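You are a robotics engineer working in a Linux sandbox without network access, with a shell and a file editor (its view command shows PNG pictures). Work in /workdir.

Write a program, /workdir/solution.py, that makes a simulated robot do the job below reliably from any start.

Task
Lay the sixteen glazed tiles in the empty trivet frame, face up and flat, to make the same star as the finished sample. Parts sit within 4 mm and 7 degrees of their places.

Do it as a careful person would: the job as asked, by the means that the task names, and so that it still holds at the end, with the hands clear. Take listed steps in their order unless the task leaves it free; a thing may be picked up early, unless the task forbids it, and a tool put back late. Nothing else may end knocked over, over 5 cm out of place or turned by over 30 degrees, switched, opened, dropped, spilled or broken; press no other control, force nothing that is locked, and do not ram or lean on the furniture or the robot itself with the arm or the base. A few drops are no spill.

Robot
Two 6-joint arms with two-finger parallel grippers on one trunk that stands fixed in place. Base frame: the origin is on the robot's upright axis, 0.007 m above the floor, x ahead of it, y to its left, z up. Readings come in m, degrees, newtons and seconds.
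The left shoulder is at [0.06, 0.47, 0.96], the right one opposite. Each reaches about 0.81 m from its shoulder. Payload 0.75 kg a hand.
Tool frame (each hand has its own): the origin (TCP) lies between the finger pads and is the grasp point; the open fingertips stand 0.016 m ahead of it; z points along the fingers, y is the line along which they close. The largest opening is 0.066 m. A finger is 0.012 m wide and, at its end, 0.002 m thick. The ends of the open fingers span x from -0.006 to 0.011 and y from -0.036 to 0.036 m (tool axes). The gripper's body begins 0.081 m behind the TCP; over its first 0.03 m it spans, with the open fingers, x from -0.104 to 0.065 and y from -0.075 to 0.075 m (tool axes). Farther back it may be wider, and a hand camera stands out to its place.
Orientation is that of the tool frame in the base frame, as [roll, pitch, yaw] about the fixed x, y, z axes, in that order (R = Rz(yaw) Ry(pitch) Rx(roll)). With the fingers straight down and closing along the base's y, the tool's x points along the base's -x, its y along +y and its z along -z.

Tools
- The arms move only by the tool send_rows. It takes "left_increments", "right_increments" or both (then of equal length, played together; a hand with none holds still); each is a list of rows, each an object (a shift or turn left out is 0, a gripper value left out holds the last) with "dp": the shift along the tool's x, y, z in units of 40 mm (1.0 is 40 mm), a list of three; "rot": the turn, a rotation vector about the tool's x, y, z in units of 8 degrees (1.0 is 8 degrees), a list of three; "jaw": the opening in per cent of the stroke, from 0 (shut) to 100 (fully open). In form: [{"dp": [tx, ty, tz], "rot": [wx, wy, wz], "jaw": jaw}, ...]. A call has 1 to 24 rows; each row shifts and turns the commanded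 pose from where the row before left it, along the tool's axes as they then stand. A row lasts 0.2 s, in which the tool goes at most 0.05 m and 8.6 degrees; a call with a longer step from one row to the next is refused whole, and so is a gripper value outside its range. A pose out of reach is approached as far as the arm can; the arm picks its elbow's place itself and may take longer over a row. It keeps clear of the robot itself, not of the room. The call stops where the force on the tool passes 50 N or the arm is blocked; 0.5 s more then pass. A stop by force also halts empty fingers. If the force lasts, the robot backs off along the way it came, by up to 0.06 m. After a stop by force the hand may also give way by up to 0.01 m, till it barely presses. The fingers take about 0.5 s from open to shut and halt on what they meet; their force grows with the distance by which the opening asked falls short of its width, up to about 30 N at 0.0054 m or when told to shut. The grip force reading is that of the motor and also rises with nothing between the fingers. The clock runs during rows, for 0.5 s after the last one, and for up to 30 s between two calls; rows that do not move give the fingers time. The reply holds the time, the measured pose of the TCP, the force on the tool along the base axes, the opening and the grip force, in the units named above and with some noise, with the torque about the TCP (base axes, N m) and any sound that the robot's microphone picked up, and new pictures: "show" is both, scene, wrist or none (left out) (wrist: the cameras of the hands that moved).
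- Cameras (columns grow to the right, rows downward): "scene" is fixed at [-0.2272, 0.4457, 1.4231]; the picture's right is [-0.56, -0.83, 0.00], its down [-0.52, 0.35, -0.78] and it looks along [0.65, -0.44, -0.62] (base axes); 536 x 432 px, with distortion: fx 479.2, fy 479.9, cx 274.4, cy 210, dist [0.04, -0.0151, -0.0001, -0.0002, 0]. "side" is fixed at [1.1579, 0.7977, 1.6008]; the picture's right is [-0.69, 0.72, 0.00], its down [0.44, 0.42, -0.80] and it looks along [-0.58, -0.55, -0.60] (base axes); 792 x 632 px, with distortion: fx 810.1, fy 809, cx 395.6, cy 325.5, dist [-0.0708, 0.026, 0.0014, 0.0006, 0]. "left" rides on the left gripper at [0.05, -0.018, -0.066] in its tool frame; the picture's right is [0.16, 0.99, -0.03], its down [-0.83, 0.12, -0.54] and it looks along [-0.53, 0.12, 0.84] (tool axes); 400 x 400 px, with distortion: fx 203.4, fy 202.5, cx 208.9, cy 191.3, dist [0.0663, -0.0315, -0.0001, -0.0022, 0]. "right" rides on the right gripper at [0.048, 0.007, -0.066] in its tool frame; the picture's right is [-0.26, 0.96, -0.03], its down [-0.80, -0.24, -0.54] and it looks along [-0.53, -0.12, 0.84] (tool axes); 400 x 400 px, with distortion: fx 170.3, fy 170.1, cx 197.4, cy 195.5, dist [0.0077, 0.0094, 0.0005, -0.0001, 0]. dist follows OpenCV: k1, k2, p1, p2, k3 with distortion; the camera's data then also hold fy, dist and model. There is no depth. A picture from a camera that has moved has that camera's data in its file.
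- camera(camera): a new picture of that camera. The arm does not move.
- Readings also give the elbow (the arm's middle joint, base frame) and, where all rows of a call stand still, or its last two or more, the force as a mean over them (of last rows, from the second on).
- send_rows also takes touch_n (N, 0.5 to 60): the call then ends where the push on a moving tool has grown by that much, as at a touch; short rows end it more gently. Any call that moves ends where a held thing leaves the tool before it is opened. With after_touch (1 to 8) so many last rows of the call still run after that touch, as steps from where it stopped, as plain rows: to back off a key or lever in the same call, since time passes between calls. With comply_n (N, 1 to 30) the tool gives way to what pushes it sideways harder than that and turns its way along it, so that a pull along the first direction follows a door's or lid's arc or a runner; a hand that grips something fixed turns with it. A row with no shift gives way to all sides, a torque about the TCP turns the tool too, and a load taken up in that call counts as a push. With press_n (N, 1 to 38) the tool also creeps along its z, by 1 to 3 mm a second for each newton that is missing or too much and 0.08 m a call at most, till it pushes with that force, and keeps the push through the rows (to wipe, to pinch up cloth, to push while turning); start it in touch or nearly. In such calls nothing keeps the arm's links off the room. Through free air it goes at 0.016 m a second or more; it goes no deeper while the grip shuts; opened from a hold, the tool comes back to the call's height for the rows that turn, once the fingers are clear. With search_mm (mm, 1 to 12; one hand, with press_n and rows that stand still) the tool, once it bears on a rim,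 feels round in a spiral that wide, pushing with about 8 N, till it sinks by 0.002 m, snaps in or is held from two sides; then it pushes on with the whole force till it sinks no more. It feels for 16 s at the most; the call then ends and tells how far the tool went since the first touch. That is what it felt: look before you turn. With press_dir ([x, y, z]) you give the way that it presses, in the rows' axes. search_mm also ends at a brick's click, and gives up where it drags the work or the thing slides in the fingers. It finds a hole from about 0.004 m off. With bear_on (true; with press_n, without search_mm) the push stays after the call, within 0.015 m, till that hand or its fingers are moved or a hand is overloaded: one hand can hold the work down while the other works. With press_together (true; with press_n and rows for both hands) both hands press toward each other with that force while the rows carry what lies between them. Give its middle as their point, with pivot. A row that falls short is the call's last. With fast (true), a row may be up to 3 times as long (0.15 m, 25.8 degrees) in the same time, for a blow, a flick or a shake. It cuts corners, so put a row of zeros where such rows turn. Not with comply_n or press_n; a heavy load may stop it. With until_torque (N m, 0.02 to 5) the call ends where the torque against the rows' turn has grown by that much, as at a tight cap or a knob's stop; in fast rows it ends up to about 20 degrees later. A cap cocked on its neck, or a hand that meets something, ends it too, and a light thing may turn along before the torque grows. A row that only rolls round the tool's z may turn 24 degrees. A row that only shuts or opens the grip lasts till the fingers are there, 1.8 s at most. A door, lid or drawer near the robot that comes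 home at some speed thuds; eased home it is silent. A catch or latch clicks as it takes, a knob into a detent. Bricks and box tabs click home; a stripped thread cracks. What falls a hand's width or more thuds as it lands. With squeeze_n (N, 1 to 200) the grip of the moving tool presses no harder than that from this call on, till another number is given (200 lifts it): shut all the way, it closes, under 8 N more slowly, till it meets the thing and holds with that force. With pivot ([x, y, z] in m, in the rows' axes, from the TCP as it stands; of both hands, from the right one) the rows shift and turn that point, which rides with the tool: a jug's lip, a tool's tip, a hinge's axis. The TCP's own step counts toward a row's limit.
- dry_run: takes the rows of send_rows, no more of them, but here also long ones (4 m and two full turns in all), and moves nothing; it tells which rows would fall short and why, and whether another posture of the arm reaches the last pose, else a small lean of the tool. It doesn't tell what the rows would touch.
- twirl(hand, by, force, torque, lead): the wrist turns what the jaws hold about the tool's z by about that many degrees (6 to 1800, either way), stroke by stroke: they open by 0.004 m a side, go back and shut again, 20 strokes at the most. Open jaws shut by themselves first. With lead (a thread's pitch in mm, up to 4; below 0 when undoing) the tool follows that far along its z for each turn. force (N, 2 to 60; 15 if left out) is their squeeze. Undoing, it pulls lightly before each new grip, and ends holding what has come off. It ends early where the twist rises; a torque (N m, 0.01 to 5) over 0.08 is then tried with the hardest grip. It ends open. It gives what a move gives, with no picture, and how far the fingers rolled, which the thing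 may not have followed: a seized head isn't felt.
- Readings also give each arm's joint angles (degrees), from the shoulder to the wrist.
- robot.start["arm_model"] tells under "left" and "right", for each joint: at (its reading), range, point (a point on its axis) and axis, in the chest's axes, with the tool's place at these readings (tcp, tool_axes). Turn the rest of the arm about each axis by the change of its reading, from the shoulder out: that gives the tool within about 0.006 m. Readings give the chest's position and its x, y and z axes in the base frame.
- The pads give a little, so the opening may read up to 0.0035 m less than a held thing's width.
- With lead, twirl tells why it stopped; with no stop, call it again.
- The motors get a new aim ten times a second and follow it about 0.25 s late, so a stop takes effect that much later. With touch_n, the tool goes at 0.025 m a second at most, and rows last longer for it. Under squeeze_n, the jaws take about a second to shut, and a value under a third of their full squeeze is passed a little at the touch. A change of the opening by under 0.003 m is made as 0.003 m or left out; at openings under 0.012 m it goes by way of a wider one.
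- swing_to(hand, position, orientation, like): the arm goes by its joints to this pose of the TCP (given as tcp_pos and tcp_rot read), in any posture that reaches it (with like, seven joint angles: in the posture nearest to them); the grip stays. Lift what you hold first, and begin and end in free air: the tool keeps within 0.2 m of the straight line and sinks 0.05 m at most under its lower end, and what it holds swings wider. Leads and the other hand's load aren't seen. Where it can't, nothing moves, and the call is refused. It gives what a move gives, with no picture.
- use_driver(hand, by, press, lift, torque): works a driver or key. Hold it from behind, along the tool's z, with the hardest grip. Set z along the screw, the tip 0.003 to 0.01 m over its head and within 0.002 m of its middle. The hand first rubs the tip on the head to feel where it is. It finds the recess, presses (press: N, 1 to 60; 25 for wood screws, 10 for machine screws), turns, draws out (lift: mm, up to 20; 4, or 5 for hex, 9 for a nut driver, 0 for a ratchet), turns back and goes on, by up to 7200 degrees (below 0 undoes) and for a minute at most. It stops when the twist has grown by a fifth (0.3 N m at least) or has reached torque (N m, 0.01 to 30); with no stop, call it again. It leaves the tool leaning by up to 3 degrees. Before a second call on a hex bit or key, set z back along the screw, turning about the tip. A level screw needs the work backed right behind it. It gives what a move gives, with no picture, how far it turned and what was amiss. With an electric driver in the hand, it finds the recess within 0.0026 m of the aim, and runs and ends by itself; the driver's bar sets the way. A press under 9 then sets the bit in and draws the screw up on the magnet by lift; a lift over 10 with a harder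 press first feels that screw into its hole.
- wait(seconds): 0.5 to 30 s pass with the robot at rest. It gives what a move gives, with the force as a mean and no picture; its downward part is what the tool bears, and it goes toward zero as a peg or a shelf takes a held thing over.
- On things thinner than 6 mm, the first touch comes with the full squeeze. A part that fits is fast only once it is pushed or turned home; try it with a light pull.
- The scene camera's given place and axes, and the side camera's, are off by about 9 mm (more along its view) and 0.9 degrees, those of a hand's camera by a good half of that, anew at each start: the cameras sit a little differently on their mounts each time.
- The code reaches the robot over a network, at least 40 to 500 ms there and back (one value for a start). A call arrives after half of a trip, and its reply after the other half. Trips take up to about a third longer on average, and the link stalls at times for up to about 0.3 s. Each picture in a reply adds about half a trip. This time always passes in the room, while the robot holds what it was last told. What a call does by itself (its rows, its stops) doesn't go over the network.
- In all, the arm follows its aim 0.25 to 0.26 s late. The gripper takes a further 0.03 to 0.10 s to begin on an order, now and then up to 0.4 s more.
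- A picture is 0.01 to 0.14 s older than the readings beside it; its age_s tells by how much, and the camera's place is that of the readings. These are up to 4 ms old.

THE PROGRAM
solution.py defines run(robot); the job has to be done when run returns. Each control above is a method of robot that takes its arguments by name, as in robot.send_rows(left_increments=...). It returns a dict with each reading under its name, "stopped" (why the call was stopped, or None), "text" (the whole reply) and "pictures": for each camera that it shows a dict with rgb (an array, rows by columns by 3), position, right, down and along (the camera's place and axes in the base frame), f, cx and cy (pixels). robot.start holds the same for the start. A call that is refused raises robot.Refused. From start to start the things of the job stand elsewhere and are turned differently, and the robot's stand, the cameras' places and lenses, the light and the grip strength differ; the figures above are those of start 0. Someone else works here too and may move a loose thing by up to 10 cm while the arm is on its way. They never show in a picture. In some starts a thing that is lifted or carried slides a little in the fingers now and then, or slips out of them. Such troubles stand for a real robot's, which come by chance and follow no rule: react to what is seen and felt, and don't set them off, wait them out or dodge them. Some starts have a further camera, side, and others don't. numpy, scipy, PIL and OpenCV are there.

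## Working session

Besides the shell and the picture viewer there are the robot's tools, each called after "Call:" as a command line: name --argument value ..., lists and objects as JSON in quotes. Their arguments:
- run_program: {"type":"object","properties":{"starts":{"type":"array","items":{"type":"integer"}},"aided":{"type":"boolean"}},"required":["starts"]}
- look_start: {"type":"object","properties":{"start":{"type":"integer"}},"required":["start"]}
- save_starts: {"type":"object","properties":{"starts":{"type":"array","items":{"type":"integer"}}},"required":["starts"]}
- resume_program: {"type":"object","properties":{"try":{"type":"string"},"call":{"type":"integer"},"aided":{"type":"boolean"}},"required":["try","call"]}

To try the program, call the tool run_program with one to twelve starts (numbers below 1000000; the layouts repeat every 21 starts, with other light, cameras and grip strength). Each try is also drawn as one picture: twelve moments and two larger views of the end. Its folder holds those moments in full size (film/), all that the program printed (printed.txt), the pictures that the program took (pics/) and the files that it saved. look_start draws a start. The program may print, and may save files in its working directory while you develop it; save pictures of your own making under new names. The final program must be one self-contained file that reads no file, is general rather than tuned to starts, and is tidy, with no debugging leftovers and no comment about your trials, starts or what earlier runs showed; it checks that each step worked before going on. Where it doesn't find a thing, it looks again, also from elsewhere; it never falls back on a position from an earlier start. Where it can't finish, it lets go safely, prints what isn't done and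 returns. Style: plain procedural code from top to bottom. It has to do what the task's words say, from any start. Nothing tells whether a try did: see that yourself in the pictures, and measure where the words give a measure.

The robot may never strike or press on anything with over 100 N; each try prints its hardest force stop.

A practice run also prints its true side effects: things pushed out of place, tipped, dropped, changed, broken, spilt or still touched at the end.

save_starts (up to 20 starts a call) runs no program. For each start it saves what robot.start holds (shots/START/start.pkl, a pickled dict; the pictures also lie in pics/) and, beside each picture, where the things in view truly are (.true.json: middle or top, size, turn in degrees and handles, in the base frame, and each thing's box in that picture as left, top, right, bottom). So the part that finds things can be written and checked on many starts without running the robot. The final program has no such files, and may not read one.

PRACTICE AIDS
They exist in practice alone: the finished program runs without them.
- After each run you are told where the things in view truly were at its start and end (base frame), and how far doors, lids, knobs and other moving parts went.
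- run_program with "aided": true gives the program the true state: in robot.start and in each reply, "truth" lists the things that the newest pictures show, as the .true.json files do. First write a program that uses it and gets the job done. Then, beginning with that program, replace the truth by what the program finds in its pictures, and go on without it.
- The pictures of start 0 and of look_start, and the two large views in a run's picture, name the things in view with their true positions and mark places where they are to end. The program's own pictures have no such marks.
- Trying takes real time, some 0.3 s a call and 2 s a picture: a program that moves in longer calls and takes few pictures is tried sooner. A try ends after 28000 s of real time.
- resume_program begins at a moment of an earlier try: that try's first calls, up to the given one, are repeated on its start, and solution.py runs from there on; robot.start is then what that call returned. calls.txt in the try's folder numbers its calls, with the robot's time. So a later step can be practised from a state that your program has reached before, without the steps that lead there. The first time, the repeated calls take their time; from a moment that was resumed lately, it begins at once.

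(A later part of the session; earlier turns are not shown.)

View /workdir/v/z.png

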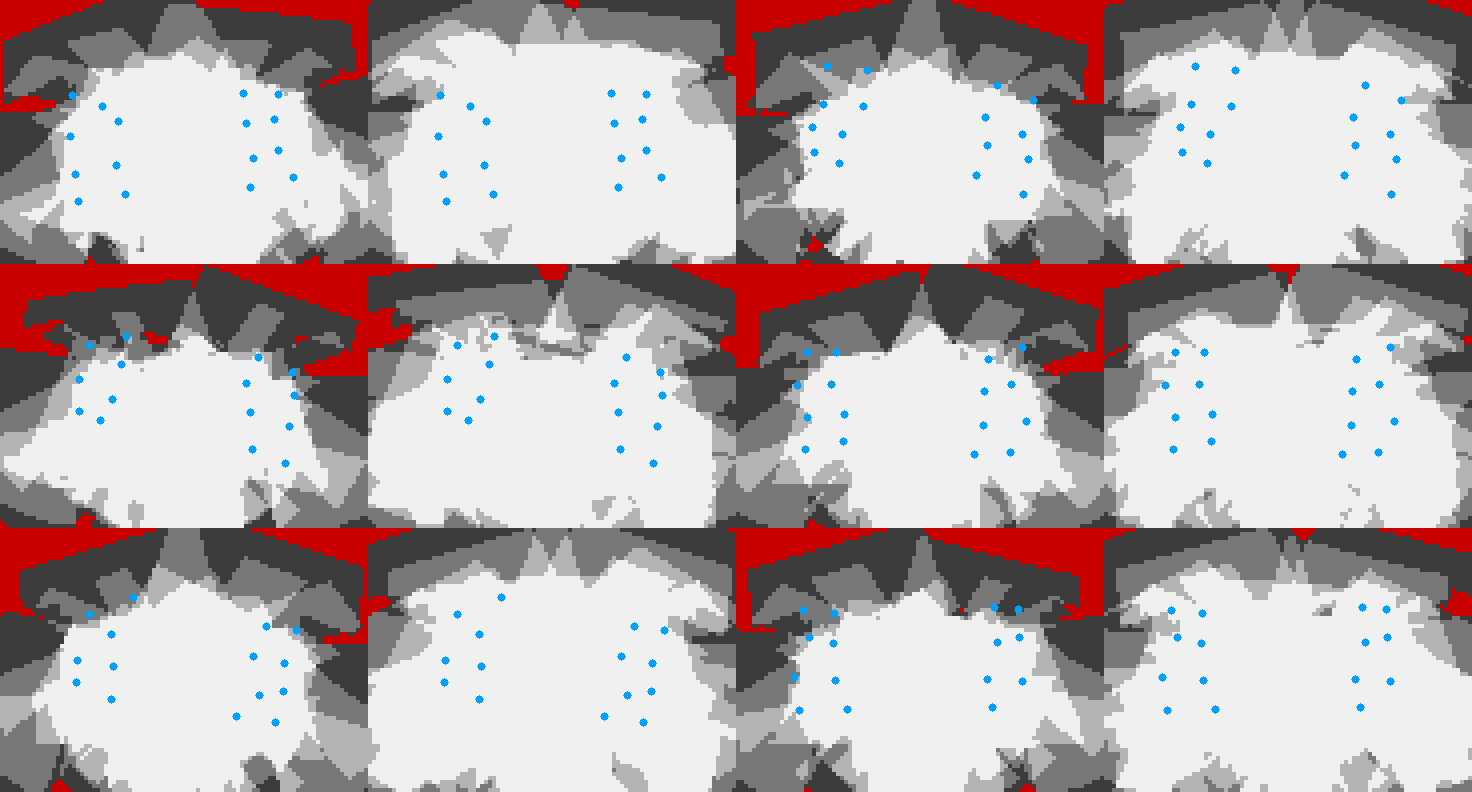

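```bash
cd /workdir && ls && wc -l src/*.py && cat src/a_base.py
```

```text
Ts7.pkl
X.pkl
__pycache__
col.pkl
dev.py
dev_old.py
e.py
ed.py
ev.sh
exp
geo.py
kin.pkl
ld.py
mk.sh
mo.py
mock.py
mont.py
o1.txt
o2.txt
pics
runs
samples.pkl
shots
solution.py
src
start0
t1.py
t10.py
t11.py
t12.py
t13.py
t14.py
t15.py
t16.py
t17.py
t18.py
t19.py
t2.py
t20.py
t21.py
t22.py
t23.py
t24.py
t25.py
t26.py
t27.py
t28.py
t29.py
t3.py
t30.py
t31.py
t32.py
t33.py
t34.py
t35.py
t36.py
t37.py
t38.py
t39.py
t4.py
t40.py
t41.py
t42.py
t43.py
t44.py
t5.py
t6.py
t7.py
t8.py
t9.py
v
vis.py
xp.sh
  400 src/a_base.py
  383 src/b_vision.py
  176 src/c_survey.py
  302 src/d_plan.py
  368 src/e_act.py
   37 src/z_dev.py
 1666 total
"""Lay the sixteen glazed tiles in the trivet frame so that they repeat the sample's star.

Lengths are in metres, angles in degrees, and poses are 4 x 4 matrices.  The pose of a tile or
of a frame sits in the middle of its top face, with x toward a corner (a diamond's sharp one).
The sixteen slots are numbered round the frame: even ones take diamonds, odd ones squares.
"""
from collections import Counter
from itertools import product

import cv2
import numpy as np
from numpy.linalg import inv, norm
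from scipy.optimize import least_squares, linear_sum_assignment
from scipy.spatial.transform import Rotation

# The arms.  Joints: waist, shoulder, elbow, forearm roll, wrist pitch, wrist roll.
SHOULDER = np.array([0.06, 0.47, 0.96])
UPPER_ARM = np.array([0.0595, 0.0, 0.3])
FOREARM = 0.3
HAND = 0.1998
JOINT_LOW = np.array([-120.0, -100.0, 22.0, -174.8, 8.0, -174.8])
JOINT_HIGH = np.array([120.0, 69.8, 175.0, 174.8, 125.0, 174.8])
SHOULDER_STOP = 69.2
JOINT_MARGIN = np.array([3.0, 1.3, 5.0, 5.0, 4.0, 1.3])
PARKED = np.array([24.0, -11.0, 104.0, 0.0, 87.0, 0.0])
# First guess of how far a joint's aim must lie from its goal, going down and going up.
JOINT_LAG = np.array([[-0.16, -2.3, -0.8, -0.18, -0.27, -0.17], [0.17, -0.4, -0.12, 0.18, 0.2, 0.2]])

# The gripper, in tool axes: corners of a fingertip and how its edges run back toward the wrist.
STROKE = 0.066
FINGER_TIP = np.array([[0.0091, 0.002, 0.016], [0.0091, 0.0, 0.016],
                       [-0.0007, 0.0, 0.016], [-0.0007, 0.002, 0.016]])
FINGER_RUN = np.array([[0.2, 0.436, -1.0], [0.2, 0.098, -1.0],
                       [-0.358, 0.098, -1.0], [-0.358, 0.436, -1.0]])
PINCH = np.array([0.0035, 0.0, 0.016])
BODY = np.array(list(product((-0.1, 0.0, 0.065), (-0.075, 0.0, 0.075), (-0.093, -0.2))))

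# The trivet at nominal size; the cameras measure the scale that goes with these.
FRAME_RADIUS = 0.125
FRAME_HEIGHT = 0.0178
MARK_RADIUS = 0.0985
MARK_STAR = (0.0086, 0.0037)
PITCH = 0.0414
THICKNESS = 0.0139
PROUD = 0.0045
BEVEL = 0.0007
GLAZE_DEPTH = 0.002
FOOT_RADIUS = 0.026
WIDTH = {"square": 0.0405, "diamond": 0.0282}
HALF_ANGLE = {"square": 45.0, "diamond": 22.5}

# For each glaze: its hue, and the mix of red, green and blue in which it stands out despite glare.
HUE = {"red": 3, "yellow": 33, "green": 152, "blue": 237}
CONTRAST = {"red": (0.55, -0.5, 0.07), "yellow": (0.05, 0.4, -0.18), "green": (-0.8, 0.8, 0.0),
            "blue": (-0.25, -0.25, 0.5), "white": (0.0, 0.2, 0.2)}
MAT_TINT = 0.06 + 0.03j

ALLOWED_SHIFT = 0.004
ALLOWED_TURN = 7.0
GRIP_DEPTH = 0.006
HOVER = 0.04
WORK_RADIUS = 0.45
job = {}


class Stuck(Exception):
    """The job cannot go on."""


# ---------------------------------------------------------------------------- geometry

def about_z(angle):
    c, s = np.cos(np.radians(angle)), np.sin(np.radians(angle))
    return np.array([[c, -s, 0], [s, c, 0], [0, 0, 1]])


def about_y(angle):
    c, s = np.cos(np.radians(angle)), np.sin(np.radians(angle))
    return np.array([[c, 0, s], [0, 1, 0], [-s, 0, c]])


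def rigid(rotation, place):
    pose = np.eye(4)
    pose[:3, :3], pose[:3, 3] = rotation, place
    return pose


def level(place, yaw=0.0):
    return rigid(about_z(yaw), place)


def motion(change):
    """The pose of a shift (three values) and a rotation vector (three more)."""
    return rigid(cv2.Rodrigues(np.radians(change[3:6]))[0], change[:3])


def apply(pose, points):
    return points @ pose[:3, :3].T + pose[:3, 3]


def raised(pose, height):
    return level((0, 0, height)) @ pose


def apart(first, second):
    return norm((first - second)[:3, 3])


def bearing(vector):
    return np.degrees(np.arctan2(vector[1], vector[0]))


def slope(pose):
    return np.degrees(np.arccos(np.clip(pose[2, 2], -1, 1)))


def solve(misfit, spread, start=None):
    """Robust least squares; the unknowns are expected within about `spread` of zero."""
    def residuals(values):
        return np.r_[np.arcsinh(misfit(values * spread)), values]
    spread = np.array(spread, float)
    first = np.zeros(len(spread)) if start is None else start / spread
    return least_squares(residuals, first, method="lm", ftol=1e-5).x * spread


def sized(length):
    return length * job["scale"]


def marks():
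    """The eight white marks on a frame's rim."""
    angles = np.arange(8) * np.pi / 4
    return sized(MARK_RADIUS) * np.c_[np.cos(angles), np.sin(angles), np.zeros(8)]


def corners(shape):
    half, angle = sized(WIDTH[shape]) / 2, np.radians(HALF_ANGLE[shape])
    x, y = half / np.sin(angle), half / np.cos(angle)
    return np.array([[x, 0, 0], [0, y, 0], [-x, 0, 0], [0, -y, 0]])


def girth(shape):
    """Points all round the lower part of a tile's sides."""
    ends = corners(shape) - [0, 0, 0.01]
    return np.vstack(np.linspace(ends, np.roll(ends, 1, 0), 5))


def outside(tile, points):
    """How far points lie outside a tile's outline."""
    x, y, _ = np.abs(apply(inv(tile["pose"]), points)).T
    angle = np.radians(HALF_ANGLE[tile["shape"]])
    return x * np.sin(angle) + y * np.cos(angle) - sized(WIDTH[tile["shape"]]) / 2


def slot_shape(slot):
    return "square" if slot % 2 else "diamond"


def slot_pose(slot):
    """Where a slot's tile belongs, in the frame's axes."""
    radius = PITCH * (1 + np.sqrt(0.5) if slot % 2 else np.cos(np.pi / 8))
    return level((0, 0, 0), 22.5 * slot) @ level(sized(np.array([radius, 0, PROUD])))


def symmetries(shape):
    return [level((0, 0, 0), yaw) for yaw in range(0, 360, 90 if shape == "square" else 180)]


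def turned_like(shape, pose, model):
    """Of the poses in which a tile looks the same, the one nearest to `model`."""
    return min((pose @ symmetry for symmetry in symmetries(shape)),
               key=lambda option: norm(option - model))


def kind(tile):
    return tile["shape"], tile["colour"]


def slot_tile(slot):
    """The tile that a slot holds, or that it is to get."""
    return {"shape": slot_shape(slot), "colour": job["pattern"][slot],
            "pose": job["frame"] @ job["laid"].get(slot, slot_pose(slot))}


def open_slots():
    return [slot for slot in range(16) if slot not in job["laid"]]


def known_tiles():
    return job["loose"] + [slot_tile(slot) for slot in job["laid"]]


def over_frame(pose):
    return apart(pose, job["frame"]) < sized(FRAME_RADIUS)


def mat_height():
    return job["frame"][2, 3] - sized(FRAME_HEIGHT)


# ---------------------------------------------------------------------------- the arms

def forward(arm, joints):
    upper = about_z(-arm["side"] * joints[0]) @ about_y(joints[1])
    fore = upper @ about_y(joints[2])
    tool = (fore @ about_z(-arm["side"] * joints[3]) @ about_y(joints[4])
            @ about_z(-arm["side"] * joints[5]))
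    wrist = arm["shoulder"] + upper @ UPPER_ARM + FOREARM * fore[:, 2]
    return rigid(tool, wrist + HAND * tool[:, 2])


def inverse(arm, pose):
    """Joints for a pose; out of reach, the elbow comes out straighter than its limit."""
    wrist = pose[:3, 3] - HAND * pose[:3, 2] - arm["shoulder"]
    span, upper = norm(wrist), norm(UPPER_ARM)
    crook = bearing(UPPER_ARM[[2, 0]])
    cosines = [(upper ** 2 + span ** 2 - FOREARM ** 2) / (2 * upper * span),
               (span ** 2 - upper ** 2 - FOREARM ** 2) / (2 * upper * FOREARM), wrist[2] / span]
    lift, bend, lean = np.degrees(np.arccos(np.clip(cosines, -1, 1)))
    rest = (about_z(bearing(wrist)) @ about_y(lean - lift + bend)).T @ pose[:3, :3]
    return np.array([-arm["side"] * bearing(wrist), lean - lift - crook, bend + crook,
                     -arm["side"] * bearing(rest[:, 2]), slope(rest),
                     -arm["side"] * bearing(rest[2] * [-1, 1, 0])])


def tool_pose(arm, joints):
    """Where the tool truly is when the motors read these angles."""
    return arm["base_error"] @ forward(arm, joints + arm["offsets"]) @ arm["tool_error"]


def joints_for(arm, pose):
    return inverse(arm, inv(arm["base_error"]) @ pose @ inv(arm["tool_error"])) - arm["offsets"]


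def read_pose(arm):
    turn = Rotation.from_euler("xyz", job["reading"][arm["name"] + "_tcp_rot"], degrees=True)
    return rigid(turn.as_matrix(), job["reading"][arm["name"] + "_tcp_pos"])


def read_joints(arm):
    return inverse(arm, read_pose(arm))


def read_opening(arm):
    return job["reading"][arm["name"] + "_gripper_width"]


def tool_now(arm):
    return tool_pose(arm, read_joints(arm))


def leeway(arm, joints):
    """How far each joint is from its limits; the shoulder's stop is met at a true angle."""
    highest = JOINT_HIGH.copy()
    highest[1] = min(highest[1], SHOULDER_STOP - arm["offsets"][1])
    return np.minimum(joints - JOINT_LOW, highest - joints)


def within_limits(arm, joints, margin=JOINT_MARGIN):
    return bool(np.all(leeway(arm, joints) > margin))


def leaning(heading, tilt):
    """The tool's axes with the fingers tilted toward `heading` and the camera on top."""
    return about_z(heading) @ about_y(180 - tilt) @ about_z(180)


def finger(side, opening, back):
    """The corners of a finger's cross-section, `back` from its tip."""
    return (FINGER_TIP + back * FINGER_RUN + [0, opening / 2, 0]) * [1, side, 1]


def finger_ends(opening):
    """Points along the edges of the last part of both fingers."""
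    return np.vstack([finger(side, opening, back)
                      for side, back in product((1, -1), np.linspace(0, 0.015, 16))])


def swing(arm, joints):
    joints = np.clip(joints, JOINT_LOW, JOINT_HIGH)
    pose = forward(arm, joints)
    turn = Rotation.from_matrix(pose[:3, :3]).as_euler("xyz", degrees=True)
    job["reading"] = job["robot"].swing_to(
        hand=arm["name"], position=pose[:3, 3].tolist(), orientation=turn.tolist(),
        like=np.insert(joints, 2, 0.0).tolist())
    arm["aim"] = joints
    if job["reading"]["stopped"]: dbg("STOPPED", job["reading"]["stopped"])  #DBG


def come_to_rest():
    job["reading"] = job["robot"].wait(seconds=0.5)


def set_opening(arm, opening):
    rows = [{"jaw": float(np.clip(100 * opening / STROKE, 0, 100))}, {"dp": [0, 0, 0]}]
    job["reading"] = job["robot"].send_rows(**{arm["name"] + "_increments": rows})


def park(arm):
    if not np.array_equal(arm["aim"], PARKED):
        swing(arm, PARKED)


def lag(arm, joints, way):
    """How far the aim must lead for the soft joints to come to rest at `joints`."""
    lead = arm["lag"].mean(0) + way * (arm["lag"][1] - arm["lag"][0]) / 2
    upper, fore = np.radians([joints[1] + 11, joints[1] + joints[2]])
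    lead[1] *= max(0.75 * np.sin(upper) + 0.4 * np.sin(fore), 0.2)
    return lead


def head_for(arm, pose):
    """A short, straight move that allows for the joints' sag and friction; gives their ways."""
    now, goal = read_joints(arm), joints_for(arm, pose)
    way = np.clip((goal - now) / 0.2, -1, 1)
    taut = now + lag(arm, now, 0.6 * way)
    if np.max((taut - arm["aim"]) * way) > 0.9:
        swing(arm, taut)
    swing(arm, goal + lag(arm, goal, way))
    return way


def step(arm, pose):
    """Move through free air, come to rest, and learn from where the joints have stopped."""
    way = head_for(arm, pose)
    come_to_rest()
    arm["bias"] = np.clip(joints_for(arm, pose) - read_joints(arm), -0.6, 0.6)
    trace("step", arm, way=way, miss=arm["bias"], aim=arm["aim"], err=(tool_now(arm) - pose)[:3, 3])  #DBG
    arm["lag"] += 0.08 * arm["bias"] * np.array([way == -1, way == 1])


def miss(arm, joints, pose):
    """The way from the fingertips at these joint angles to those of a pose."""
    return apply(pose, PINCH) - apply(tool_pose(arm, joints), PINCH)


def creep(arm, pose):
    """A fine move of the fingertips, sideways or down; gives the way that is still left."""
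    now, aim = read_joints(arm), forward(arm, arm["aim"])
    low, high = (lag(arm, now, way) + arm["bias"] for way in (-1, 1))
    goal = raised(pose, min(-miss(arm, now, pose)[2] - 0.0002, 0))
    for _ in range(80):
        joints = inverse(arm, aim)
        rest = np.clip(now, joints - high, joints - low)
        aim[:3, 3] += 0.5 * miss(arm, rest, goal)
    swing(arm, joints)
    come_to_rest()
    arm["bias"] = np.clip(arm["bias"] + 0.4 * (rest - read_joints(arm)), -0.6, 0.6)
    trace("creep", arm, now=now, goal=rest, way=0, miss=rest - read_joints(arm), aim=arm["aim"], err=-miss(arm, read_joints(arm), pose), rot=diff(pose, tool_now(arm))[3:])  #DBG
    return miss(arm, read_joints(arm), pose)


def lower(arm, pose, clear, tolerance):
    """Line up `clear` above a pose and come straight down; False if something is in the way."""
    step(arm, raised(pose, clear + 0.008))
    for height in (0.0035, 0.002, 0.0015):
        if norm(creep(arm, raised(pose, clear + height))[:2]) < 2 * tolerance:
            break
    for height in np.arange(0.0045, clear, 0.0045)[::-1]:
        if creep(arm, raised(pose, height))[2] < -0.0035:
            return False
    for _ in range(3):
        left = creep(arm, pose)
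        if not -0.0035 < left[2] < 0.0004 or (left[2] > -0.001 and norm(left[:2]) < tolerance):
            break
    dbg("  lowered", -left * 1000, _)  #DBG
    return left[2] > -0.0025


def route(arm, start, end, margin=-2.0):
    """Poses along the straight way between two poses, or None if the arm cannot follow it."""
    turn = Rotation.from_matrix(end[:3, :3] @ start[:3, :3].T).as_rotvec()
    shift = end[:3, 3] - start[:3, 3]
    fewest = 1 + int(max(norm(shift) / 0.08, norm(turn) / 0.4))
    for count in (fewest, 2 * fewest, 4 * fewest):
        poses = [rigid(cv2.Rodrigues(share * turn)[0] @ start[:3, :3], start[:3, 3] + share * shift)
                 for share in np.linspace(0, 1, count + 1)]
        joints = np.array([joints_for(arm, pose) for pose in poses])
        if not within_limits(arm, joints[1:], margin):
            break
        if np.abs(np.diff(joints, axis=0)).max() < 40:
            return poses[1:]
    return None


def travel(arm, pose):
    """Bring the empty hand to a pose in free air, with the other arm out of the way."""
    for other in job["arms"]:
        if other is not arm:
            park(other)
    poses = route(arm, tool_now(arm), pose)
    if poses is None:
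        park(arm)
        poses = [raised(pose, 0.02), pose]
    for waypoint in poses:
        goal = joints_for(arm, waypoint)
        swing(arm, goal + lag(arm, goal, np.sign(goal - read_joints(arm))))
    come_to_rest()
```

```bash
cd /workdir && cat src/b_vision.py
```

```text
# ---------------------------------------------------------------------------- pictures

def look(arm):
    picture = job["robot"].camera(camera=arm["name"])["pictures"][arm["name"]]
    view = dict(picture, arm=arm, joints=read_joints(arm), opening=read_opening(arm))
    keep(view)  #DBG
    return view


def given_camera(picture):
    axes = np.array([picture["right"], picture["down"], picture["along"]]).T
    return rigid(Rotation.from_matrix(axes).as_matrix(), picture["position"])


def camera(view):
    return tool_pose(view["arm"], view["joints"]) @ view["arm"]["mount"]


def project(view, points):
    """Pixels of points given in the camera's axes."""
    depth = np.maximum(points[..., 2], 1e-3)
    x, y = points[..., 0] / depth, points[..., 1] / depth
    k1, k2, p1, p2, k3 = view["dist"]
    r2 = np.minimum(x * x + y * y, 2.6)
    gain = 1 + r2 * (k1 + r2 * (k2 + r2 * k3))
    u = x * gain + 2 * p1 * x * y + p2 * (r2 + 2 * x * x)
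    v = y * gain + 2 * p2 * x * y + p1 * (r2 + 2 * y * y)
    return np.stack([view["cx"] + view["f"] * u, view["cy"] + view["fy"] * v], -1)


def rays(view, pixels):
    lens = np.array([[view["f"], 0, view["cx"]], [0, view["fy"], view["cy"]], [0, 0, 1]])
    flat = cv2.undistortPoints(np.array(pixels, float)[:, None], lens, np.array(view["dist"]))
    return np.c_[flat[:, 0], np.ones(len(flat))]


def sample(image, pixels, method=cv2.INTER_CUBIC):
    pixels = np.clip(pixels, -10, 2000).astype("f4")
    return cv2.remap(image, pixels[..., 0], pixels[..., 1], method)


def clear_mask(view, load=()):
    """1 where the picture shows the room rather than the fingers or the corners in `load`."""
    mask = np.ones(view["rgb"].shape[:2], "u1")
    solids = [np.vstack([finger(side, view["opening"], back) for back in (0, 0.03, 0.05, 0.06)])
              for side in (1, -1)]
    for solid in solids + list(load):
        pixels = project(view, apply(inv(view["arm"]["mount"]), solid))
        cv2.fillConvexPoly(mask, cv2.convexHull(np.clip(pixels, -3000, 3000).astype("i4")), 0)
    return cv2.erode(mask, np.ones((7, 7)), borderValue=0)


def balanced(view):
    """The picture in linear light, with the grey mat at 1 in every channel."""
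    grey = view["arm"]["grey"]
    return np.minimum((view["rgb"] / 255.0) ** 2.2 / grey, 1 / grey.max()).astype("f4")


def falling_edges(image, pixels, normals, reach):
    """Along each normal: where the image falls most steeply, and by how much over a pixel."""
    steps = np.arange(-reach - 1, reach + 1.01, 0.25)
    profiles = sample(image, pixels[:, None] + steps[:, None] * normals[:, None])
    falls = np.atleast_3d(profiles[:, :-4] - profiles[:, 4:]).max(2)
    best = np.clip(falls.argmax(1), 2, falls.shape[1] - 3)
    before, peak, after = (falls[np.arange(len(best)), best + k] for k in (-2, 0, 2))
    nudge = 0.25 * np.clip((before - after) / np.minimum(before - 2 * peak + after, -1e-6), -2, 2)
    found = pixels + (steps[best + 2] + nudge)[:, None] * normals
    return found, peak * (peak >= np.maximum(before, after))


def fit_outline(sights, spread, reaches):
    """Move an outline onto the edges in some pictures.

    Each sight is (view, image, mask, pose in the camera's axes, line segments).  Returns the
    motion in the outline's own axes, and the share of its visible length that lies on an edge.
    """
    def misfit(change):
        return np.concatenate([
            ((project(view, apply(pose @ motion(change), points)) - found) * normals).sum(1)
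            for view, pose, points, found, normals in edges]) + change[6]

    change, shares = np.zeros(7), np.linspace(0.1, 0.9, 20)[:, None, None]
    for reach in reaches:
        edges, visible = [], 0
        for view, image, mask, pose, segments in sights:
            points, ahead = (np.vstack(segments[:, 0] * (1 - share) + segments[:, 1] * share)
                             for share in (shares, shares + 0.01))
            pixels = project(view, apply(pose @ motion(change), points))
            along = project(view, apply(pose @ motion(change), ahead)) - pixels
            normals = along[:, ::-1] * [-1, 1] / (norm(along, axis=1)[:, None] + 1e-9)
            found, fall = falling_edges(image, pixels, normals, reach)
            seen = sample(mask, pixels[None], cv2.INTER_NEAREST)[0] > 0
            good = seen & (fall > 0.03)
            edges.append((view, pose, points[good], found[good], normals[good]))
            visible += seen.sum()
        change = solve(lambda values: misfit(values) * 2 / reach, np.r_[spread, 0.5], change)
    job["swell"], job["rms"] = change[6], np.sqrt(np.mean(np.r_[0, np.minimum(misfit(change) ** 2, 1)]))  #DBG
    least = 0.6 * len(points) * min(len(sights), 3)
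    return motion(change), np.sum(np.abs(misfit(change)) < 1) / max(visible, least)


def fit_mount(arm, views):
    """Find how the camera truly sits on the hand from the outline of the open fingers."""
    image = np.mean([np.clip(view["rgb"].max(2), 40, 140) for view in views], 0).astype("f4")
    segments = []
    for side in (1, -1):
        tip, root = (finger(side, views[0]["opening"], back) for back in (0, 0.045))
        segments += [pair[::side] for pair in ((root[0], tip[0]), tip[1:3], (tip[2], root[2]))]
    sight = (views[0], -image / 100, np.ones(image.shape, "u1"), np.eye(4),
             apply(inv(arm["mount"]), np.array(segments)))
    change, support = fit_outline([sight], [0.006] * 3 + [0.3] * 3, (36, 20, 10, 5, 2, 1))
    dbg("mount", arm["name"], change[:3, 3] * 1000, support, job["swell"], job["rms"])  #DBG
    if support < 0.5:
        raise Stuck("the %s camera does not show its fingers clearly" % arm["name"])
    arm["mount"] = arm["mount"] @ inv(change)


# ---------------------------------------------------------------------------- finding frames

def bright_spots(rgb):
    """Small pale spots with a dark ring round them, as rows of column, row and radius."""
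    image = cv2.GaussianBlur(rgb.min(2).astype("f4"), (0, 0), 0.7)
    found = []
    for radius in (34, 27, 21, 16, 12, 9, 7, 5, 4):
        y, x = np.mgrid[-radius:radius + 1, -radius:radius + 1]
        rim = cv2.dilate(image, (np.abs(np.hypot(x, y) - radius) < 0.6).astype("u1"),
                         borderValue=255)
        core = cv2.GaussianBlur(image, (0, 0), radius / 4.5)
        score = (core - rim) / (core + 20)
        peaks = (score > 0.17) & (core > 55) & (core == cv2.dilate(core, np.ones((5, 5))))
        for v, u in zip(*np.nonzero(peaks)):
            share = (image[v + y, u + x] - rim[v, u]) / (core[v, u] - rim[v, u])
            weight = np.clip(share - 0.1, 0, 0.7) * (np.hypot(x, y) < radius) / 0.7
            found.append((score[v, u], u + np.average(x, weights=weight),
                          v + np.average(y, weights=weight), np.sqrt(weight.sum() / np.pi)))
    spots = []
    for _, u, v, radius in sorted(found, reverse=True):
        if all(np.hypot(u - spot[0], v - spot[1]) > spot[2] + 2 for spot in spots):
            spots.append((u, v, radius))
    return np.array(spots[:50])


def find_rings(view):
    """Poses, in the camera's axes, of all rings of marks that show five marks or more."""
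    spots, ring = bright_spots(view["rgb"]), marks()
    if len(spots) < 5:
        return []
    pixels, radii = spots[:, :2], spots[:, 2]
    flat = rays(view, pixels)[:, :2]
    guesses = []
    for middle, radius in enumerate(radii):
        spans = norm(pixels - pixels[middle], axis=1)
        near = [k for k in spans.argsort()
                if 0.5 < radii[k] / radius < 2 and 4 < spans[k] / radius < 26][:8]
        for first, last in product(near, near):
            _, turns, places = cv2.solveP3P(ring[:3], flat[[first, middle, last]], np.eye(3),
                                            None, cv2.SOLVEPNP_AP3P)
            for turn, place in zip(turns, places):
                pose = rigid(cv2.Rodrigues(turn)[0], place.ravel())
                if first != last and pose[:3, 2] @ pose[:3, 3] < 0:
                    gaps = norm(project(view, apply(pose, ring))[:, None] - pixels, axis=2)
                    fit = 1 - (gaps.min(1) / (0.1 * min(spans[first], spans[last]))) ** 2
                    guesses.append((np.clip(fit, 0, 1).sum(), pose, fit > 0, gaps.argmin(1)))
    poses, used = [], set()
    for _, pose, hit, nearest in sorted(guesses, key=lambda guess: -guess[0]):
        if len(set(nearest[hit])) < 5 or used & set(nearest[hit]):
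            continue
        pose, error = fit_points(view, pose, ring[hit], pixels[nearest[hit]], [0.1] * 3 + [30] * 3)
        if error < 0.7:
            used |= set(nearest[hit])
            poses.append(pose)
    return poses


def fit_points(view, pose, points, pixels, spread):
    """Adjust a pose in the camera's axes till its points fall on their pixels."""
    def misfit(change):
        return (project(view, apply(pose @ motion(change), points)) - pixels).ravel()
    change = solve(lambda values: misfit(values) / 0.25, spread)
    return pose @ motion(change), np.percentile(np.abs(misfit(change)), 75)


def star_image():
    """A mark as seen from straight above, with half a millimetre to the pixel."""
    points = [about_z(22.5 * k)[:2, 0] * MARK_STAR[k % 2] / 0.0005 + 34 for k in range(16)]
    image = cv2.fillPoly(np.zeros((69, 69), "u1"), [np.rint(np.array(points) * 16).astype("i4")],
                         255, cv2.LINE_AA, 4).astype("f4")
    return cv2.GaussianBlur(image + image[::-1, ::-1], (0, 0), 1)


def measure_marks(view, pose, load=()):
    """The numbers and exact pixels of the marks that show near where `pose` expects them."""
    y, x = sized(0.0005) * np.mgrid[-22:23, -22:23]
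    image, mask = np.log(view["rgb"][..., 1:].mean(2) + 60).astype("f4"), clear_mask(view, load)
    numbers, places, star = [], [], star_image()
    for number, place in enumerate(marks()):
        for _ in range(2):
            pixels = project(view, apply(pose, place + np.dstack([x, y, 0 * x])))
            seen = sample(mask, pixels, cv2.INTER_NEAREST) * (np.hypot(x, y) < 0.0105)
            if seen[np.hypot(x, y) < 0.007].mean() < 0.45:
                break
            scores = cv2.matchTemplate(star, sample(image, pixels), cv2.TM_CCOEFF_NORMED, mask=seen)
            scores = np.nan_to_num(scores, posinf=0, neginf=0)
            _, best, _, (u, v) = cv2.minMaxLoc(scores[1:-1, 1:-1])
            before, _, after = np.c_[scores[v + 1, u:u + 3], scores[v:v + 3, u + 1]]
            nudge = (before - after) / np.minimum(before - 2 * best + after, -1e-3) / 2
            place[:2] -= sized(0.0005) * (np.clip(nudge, -1, 1) + [u - 11, v - 11])
        else:
            job.setdefault("scores", []).append(best)  #DBG
            if best > 0.8:
                numbers.append(number)
                places.append(place)
    return numbers, project(view, apply(pose, np.reshape(places, (-1, 3))))


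def find_frame(view):
    """The level ring of marks in a picture, numbered like the frame as last known, or None."""
    for ring in find_rings(view):
        pose = camera(view) @ ring
        if slope(pose) < 16:
            turn = bearing(job["frame"][:, 0]) - bearing(pose[:, 0])
            return pose @ level((0, 0, 0), 45 * round(turn / 45))
    return None


def locate_frame(view, load=()):
    """The frame's pose as this arm sees it from here, or None; the known pose follows it."""
    pose = inv(camera(view)) @ job["frame"]
    numbers, pixels = measure_marks(view, pose, load)
    if not numbers:
        return None
    pose, error = fit_points(view, pose, marks()[numbers], pixels,
                             (0.005, 0.005, 0.0007, 0.2, 0.2, 0.2 * len(numbers)))
    pose = camera(view) @ pose
    dbg("  frame", len(numbers), "%.2f" % error, diff(job["frame"], pose))  #DBG
    if error > 0.6 or apart(pose, job["frame"]) > 0.002 * len(numbers) ** 2:
        return None
    job["frame"] = level([*pose[:2, 3], job["frame"][2, 3]], bearing(pose[:, 0]))
    return pose


# ---------------------------------------------------------------------------- finding tiles

def tint(view, shape, pose):
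    """The colour of a tile's face as a complex number on the colour wheel; None if hidden."""
    a, b = np.mgrid[-0.35:0.35:9j, -0.35:0.35:9j].reshape(2, -1, 1)
    face = (a + b) * corners(shape)[0] + (a - b) * corners(shape)[1]
    pixels = project(view, apply(inv(camera(view)) @ pose, face))[None]
    seen = sample(clear_mask(view), pixels, cv2.INTER_NEAREST) > 0
    if seen.mean() < 0.5:
        return None
    colour = np.percentile(sample(balanced(view), pixels)[seen], 30, axis=0)
    hue, saturation, _ = cv2.cvtColor(colour.astype("f4")[None, None], cv2.COLOR_RGB2HSV)[0, 0]
    return complex(saturation * np.exp(1j * np.radians(hue))) + MAT_TINT


def unlikeness(seen, colour):
    """How far a tint lies from those that a glaze takes on, with or without glare."""
    if colour == "white":
        return abs(seen) - 0.1
    turned = seen * np.exp(-1j * np.radians(HUE[colour]))
    return abs(turned - max(turned.real, 0.55))


def glaze(seen):
    return min(CONTRAST, key=lambda colour: unlikeness(seen, colour))


def shows_glaze(view, tile, pose):
    seen = tint(view, tile["shape"], pose)
    return seen is not None and unlikeness(seen, tile["colour"]) < 0.38


def contrasted(view, colour):
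    return np.log(balanced(view) + 0.1) @ np.array(CONTRAST[colour], "f4")


def fit_tile(tile, sightings, spread, reaches):
    """Fit a tile's glazed edge to (view, expected pose) pairs; gives motion and support."""
    outline, sights = corners(tile["shape"]), []
    for view, pose in sightings:
        pose = inv(camera(view)) @ pose
        sides = np.stack([outline, np.roll(outline, -1, 0)], 1)
        facing = np.cross(sides[:, 1] - outline, inv(pose)[:3, 3] - outline)[:, 2] < 0
        sides[:, :, 2] -= np.where(facing, GLAZE_DEPTH, BEVEL)[:, None]
        sights.append((view, contrasted(view, tile["colour"]), clear_mask(view), pose, sides))
    return fit_outline(sights, spread, reaches)


def see_tile(view, tile, pose):
    """The exact pose of a tile that a picture shows close to `pose`, or None."""
    change, support = fit_tile(tile, [(view, pose)], (0.003, 0.003, 0.0005, 0.5, 0.5, 4),
                               (5, 3, 1.5))
    job["support"] = support  #DBG
    return pose @ change if support > 0.75 and shows_glaze(view, tile, pose @ change) else None


def patches(view, colours):
    """Compact outlines of the areas in which these glazes stand out, taken at many strengths."""
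    mask = clear_mask(view)
    for colour in colours:
        image = cv2.GaussianBlur(contrasted(view, colour), (0, 0), 0.8)
        for threshold in np.geomspace(0.08, 1.0, 14):
            areas = cv2.morphologyEx((image > threshold) * mask, cv2.MORPH_OPEN, np.ones((3, 3)))
            for contour in cv2.findContours(areas, cv2.RETR_LIST, cv2.CHAIN_APPROX_NONE)[0]:
                area = -cv2.contourArea(contour, oriented=True)
                if 100 < area < 20000 and area > 0.85 * cv2.contourArea(cv2.convexHull(contour)):
                    yield contour


def match_shape(points):
    """The tile shape and level pose that fit a patch's outline, with its misfit."""
    area = cv2.contourArea(points[:, :2].astype("f4"))
    matches = []
    for shape, angle in HALF_ANGLE.items():
        yaws = np.arange(0, 180, 2.0)
        turns = np.radians(yaws[:, None] + [90 - angle, 90 + angle])
        normals = np.stack([np.cos(turns), np.sin(turns)], -1)
        low, high = np.percentile(normals @ points[:, :2].T, [4, 96], axis=2)
        best = (high - low).sum(1).argmin()
        widths = (high - low)[best]
        fill = area * np.sin(np.radians(2 * angle)) / (widths.prod() + 1e-9)
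        middle = np.linalg.solve(normals[best], (high + low)[best] / 2)
        misfit = np.abs(widths / sized(WIDTH[shape]) - 1).max() + abs(1 - fill)
        matches.append((misfit, shape, level([*middle, points[0, 2]], yaws[best])))
    return min(matches, key=lambda match: match[0])


def find_tiles(view, height):
    """All tiles whose whole glazed face shows in a picture at about that height."""
    eye, matches, tiles = camera(view), [], []
    for contour in patches(view, CONTRAST):
        lines = rays(view, contour[:, 0]) @ eye[:3, :3].T
        if np.all(lines[:, 2] < -0.45 * norm(lines, axis=1)):
            matches.append(match_shape(eye[:3, 3] + lines * (height - eye[2, 3]) / lines[:, 2:]))
    for misfit, shape, pose in sorted(matches, key=lambda match: match[0]):
        if misfit > 0.35 or any(outside(tile, pose[:3, 3]) < 0 for tile in tiles):
            continue
        seen = tint(view, shape, pose)
        if seen is not None:
            tile = {"shape": shape, "colour": glaze(seen), "tints": [seen]}
            change, support = fit_tile(tile, [(view, pose)], (0.004, 0.004, 0.0005, 0.3, 0.3, 8),
                                       (4, 2, 1.5))
            if support > 0.8:
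                tiles.append(dict(tile, pose=pose @ change))
                tiles[-1].update(misfit=misfit, support=support, swell=job["swell"], rms=job["rms"])  #DBG
    return tiles


def guess_poses(view, tile):
    """Poses, at any height and slope, that would explain the patches of a tile's colour."""
    for contour in patches(view, [tile["colour"]]):
        hull = cv2.convexHull(contour, clockwise=True)
        outlines = (cv2.approxPolyDP(hull, slack, True) for slack in range(2, 20))
        quad = next((outline for outline in outlines if len(outline) == 4), None)
        for shift in (0, 1) if quad is not None else ():
            flat = np.roll(rays(view, quad[:, 0])[:, :2], shift, 0)
            _, turns, places, errors = cv2.solvePnPGeneric(
                corners(tile["shape"]), flat, np.eye(3), None, flags=cv2.SOLVEPNP_IPPE)
            for turn, place, error in zip(turns, places, np.ravel(errors)):
                pose = camera(view) @ rigid(cv2.Rodrigues(turn)[0], place.ravel())
                if (error < 0.02 and -0.02 < pose[2, 3] - mat_height() < 0.06 and slope(pose) < 100
                        and apart(pose, job["frame"]) < WORK_RADIUS):
                    yield pose


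def find_stray(views, tile):
    """The pose of such a tile that several pictures agree on and that is not yet known."""
    tried, finds = [], []
    for guess in (guess for view in views for guess in guess_poses(view, tile)):
        if any(apart(guess, old) < 0.004 and slope(inv(old) @ guess) < 10 for old in tried):
            continue
        tried.append(guess)
        change, support = fit_tile(tile, [(view, guess) for view in views],
                                   (0.008, 0.008, 0.012, 12, 12, 10), (10, 5, 3, 1.5))
        pose = guess @ change
        if (support > 0.7 and all(apart(pose, other["pose"]) > 0.008 for other in known_tiles())
                and sum(shows_glaze(view, tile, pose) for view in views) >= 2):
            finds.append((support - slope(pose) / 900, pose))
    dbg("  stray", len(tried), *[np.r_[s, slope(p), p[:2, 3] * 100, 1000 * (p[2, 3] - mat_height())] for s, p in sorted(finds, key=lambda f: -f[0])][:2])  #DBG
    return max(finds, key=lambda find: find[0])[1] if finds else None
```

```bash
cd /workdir && cat src/c_survey.py
```

```text
# ---------------------------------------------------------------------------- first look round

def look_at(arm, point, distance, turn, tilt):
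    """A picture of a point, with the hand turned inward of the arm's line by `turn`."""
    toward = (point - arm["shoulder"]) * [1, 1, 0]
    axes = leaning(bearing(toward) - arm["side"] * turn, tilt)
    sight = apply(arm["mount"], distance * np.array([0, -0.25, 0.97]))
    pose = rigid(axes, point - axes @ sight)
    for _ in range(25):
        if within_limits(arm, joints_for(arm, raised(pose, 0.02))) and body_clearance(pose) > 0.02:
            travel(arm, pose)
            if read_opening(arm) < 0.9 * STROKE:
                set_opening(arm, STROKE)
            return look(arm)
        pose[:3, 3] -= 0.01 * toward / norm(toward)
    return None


def take_views(arm, plans):
    """Pictures of points ahead of the frame's middle and to this arm's side of it."""
    for ahead, aside, *stance in plans:
        view = look_at(arm, job["frame"][:3, 3] + [ahead, arm["side"] * aside, 0], *stance)
        if view:
            yield view


def get_ready(robot):
    job.update(robot=robot, reading=robot.start, scale=1.0, sample=None, arms=[], pattern=[],
               loose=[], laid={}, setbacks=[], drags=0, frame=level((0.48, 0, 0.78)))
    for name, side in (("left", 1), ("right", -1)):
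        arm = {"name": name, "side": side, "shoulder": SHOULDER * [1, side, 1], "aim": None,
               "offsets": np.zeros(6), "base_error": np.eye(4), "tool_error": np.eye(4),
               "lag": JOINT_LAG.copy()}
        arm["mount"] = inv(read_pose(arm)) @ given_camera(robot.start["pictures"][name])
        job["arms"].append(arm)
    for arm in job["arms"]:
        pose = read_pose(arm)
        swing(arm, inverse(arm, raised(pose, max(1.1 - pose[2, 3], 0))))
        park(arm)
        set_opening(arm, STROKE)


def search_frame():
    """Look round from above, starting where the frame is expected; gives a view and its pose."""
    for ahead, aside in ((0, 0), (-0.1, 0.12), (0.1, 0.12), (0, 0.25)):
        for arm in job["arms"]:
            for view in take_views(arm, [(ahead, aside, 0.34, -20, 25)]):
                pose = find_frame(view)
                if pose is not None:
                    return view, level(pose[:3, 3], bearing(pose[:, 0]))
    raise Stuck("the trivet frame is nowhere to be seen")


def calibrate(views):
    """Fit both arms' joint errors, the frame's pose and the scale to the marks in many views."""
    def errors(values):
        job["frame"] = first @ level(values[:3], values[3])
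        job["scale"] = 1 + values[4]
        for arm, own in zip(job["arms"], values[5:].reshape(2, 3, 6)):
            arm["base_error"] = level(arm["shoulder"]) @ motion(own[0]) @ level(-arm["shoulder"])
            arm["offsets"], arm["tool_error"] = own[1], motion(own[2])
        return [project(view, apply(inv(camera(view)) @ job["frame"], marks()[numbers])) - pixels
                for view, numbers, pixels in seen]

    own_spread = [0.002] * 3 + [0.4] * 3 + [2, 1, 1, 3, 3, 3] + [0.0007] * 3 + [0.3] * 3
    spread = [0.05, 0.05, 0.05, 10, 0.06] + 2 * own_spread
    first, values = job["frame"], None
    poses = [find_frame(view) for view in views]
    rings = [None if pose is None else inv(camera(view)) @ pose for view, pose in zip(views, poses)]
    for noise in (8, 2, 0.4, 0.4):
        seen = [(view, *measure_marks(view, ring))
                for view, ring in zip(views, rings) if ring is not None]
        seen = [entry for entry in seen if entry[1]]
        if not seen:
            return False
        values = solve(lambda trial: np.concatenate(errors(trial)).ravel() / noise, spread, values)
        agreeing = Counter(entry[0]["arm"]["name"] for entry, error in zip(seen, errors(values))
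                           if len(error) >= 3 and np.abs(error).mean() < 0.8)
        if noise < 8:
            rings = [inv(camera(view)) @ job["frame"] for view in views]
    dbg("calib", job["frame"][:3, 3] * 1000, values[4] * 100, *values[5:].reshape(2, 18) * ([1000] * 3 + [1] * 9 + [1000] * 3 + [1] * 3), " ".join("%d:%.2f" % (len(e), np.sqrt((e ** 2).mean())) for e in errors(values)))  #DBG
    return all(agreeing[arm["name"]] >= 5 for arm in job["arms"])


def measure_grey(arm, views):
    """How the grey mat on both sides of the frame comes out in this arm's camera."""
    points = [job["frame"][:3, 3] + [ahead, side * aside, -FRAME_HEIGHT] for ahead, aside, side
              in product(np.linspace(-0.04, 0.12, 12), np.linspace(0.14, 0.24, 10), (1, -1))]
    colours = []
    for view in views:
        pixels = project(view, apply(inv(camera(view)), np.array(points)))[None]
        seen = sample(clear_mask(view), pixels, cv2.INTER_NEAREST) > 0
        colours += list(sample(cv2.blur(view["rgb"], (5, 5)), pixels)[seen] / 255.0)
    arm["grey"] = np.median(colours, 0) ** 2.2


FRAME_VIEWS = [(0, 0, 0.3, -20, 25), (0, 0, 0.18, -15, 38), (0, 0, 0.2, -60, 15),
               (0, 0.1, 0.26, -50, 30), (0, 0, 0.2, 60, 32), (0, 0, 0.19, 15, 12),
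               (0, 0, 0.23, 20, 40)]
TILE_VIEWS = [(0.06, 0.17, 0.26, 45, 25), (0.05, 0.24, 0.25, 15, 20), (-0.07, 0.2, 0.25, 20, 12),
              (0.17, 0.21, 0.28, -20, 28)]
WIDE_VIEWS = [(-0.17, 0.05, 0.27, 20, 15), (-0.12, 0.3, 0.33, -20, 10), (0.03, 0.36, 0.33, -25, 15),
              (0.2, 0.27, 0.33, -15, 30), (0.08, 0, 0.27, -20, 30)]
SAMPLE_VIEWS = [(0, 0.4, -30, 70), (0.1, 0.45, -15, 62), (-0.1, 0.42, -20, 75)]


def survey():
    """Find the frame and calibrate both arms on it; gives the pictures taken for that."""
    for _ in range(3):
        view, job["frame"] = search_frame()
        views = {"left": [], "right": []}
        views[view["arm"]["name"]].append(view)
        for arm in job["arms"]:
            views[arm["name"]] += take_views(arm, FRAME_VIEWS + TILE_VIEWS)
            fit_mount(arm, views[arm["name"]])
        if calibrate(views["left"] + views["right"]):
            for arm in job["arms"]:
                measure_grey(arm, views[arm["name"]])
            return views["left"] + views["right"]
    raise Stuck("the views of the frame do not agree")


def note_tiles(view):
    """Enter the tiles that a picture shows on the mat in the list of loose ones."""
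    for tile in find_tiles(view, mat_height() + sized(THICKNESS)):
        twins = [old for old in job["loose"] if apart(old["pose"], tile["pose"]) < 0.025]
        if (sized(FRAME_RADIUS) < apart(tile["pose"], job["frame"]) < WORK_RADIUS
                and not any(old.get("off_mat") for old in twins)):
            for old in twins:
                tile["tints"] += old["tints"]
                forget(old)
            job["loose"].append(dict(tile, colour=glaze(np.mean(tile["tints"]))))
    name_colours()


def name_colours():
    """Settle doubtful colours of loose tiles by what the open slots call for."""
    tiles, wanted = job["loose"], [slot_tile(slot) for slot in open_slots()]
    costs = np.ones((len(tiles), len(wanted)))
    for (row, tile), (column, want) in product(enumerate(tiles), enumerate(wanted)):
        if tile["shape"] == want["shape"] and "tints" in tile:
            costs[row, column] = min(unlikeness(np.mean(tile["tints"]), want["colour"]), 1)
        elif kind(tile) == kind(want):
            costs[row, column] = 0
    for row, column in zip(*linear_sum_assignment(costs)):
        if costs[row, column] < 0.35:
            tiles[row]["colour"] = wanted[column]["colour"]


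def forget(tile):
    job["loose"] = [other for other in job["loose"] if other is not tile]


def read_sample():
    """Find the finished sample on its stand and read its colours till two readings agree."""
    readings = []
    for (aside, *stance), arm in product(SAMPLE_VIEWS, job["arms"][::-1]):
        view = look_at(arm, job["frame"][:3, 3] + [0.25, arm["side"] * aside, 0.06], *stance)
        for pose in [camera(view) @ ring for ring in find_rings(view)] if view else []:
            turn = bearing(job["frame"][:, 0]) - bearing(-pose[:, 2]) + bearing(pose[2])
            pose = pose @ level((0, 0, 0), 45 * round(turn / 45))
            if job["sample"] is not None:
                turn = bearing((inv(pose) @ job["sample"])[:, 0])
                pose = pose @ level((0, 0, 0), 45 * round(turn / 45))
            tints = [tint(view, slot_shape(slot), pose @ slot_pose(slot)) for slot in range(16)]
            if slope(pose) < 16 or None in tints:
                continue
            job.update(sample=pose, pattern=[glaze(seen) for seen in tints])
            dbg("sample", pose[:3, 3] - job["frame"][:3, 3], pose[:3, 2], "".join(c[0] for c in job["pattern"]), max(unlikeness(t, glaze(t)) for t in tints))  #DBG
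            if job["pattern"] in readings:
                return
            readings.append(job["pattern"])
    if not readings:
        raise Stuck("the sample's pattern cannot be read")
```

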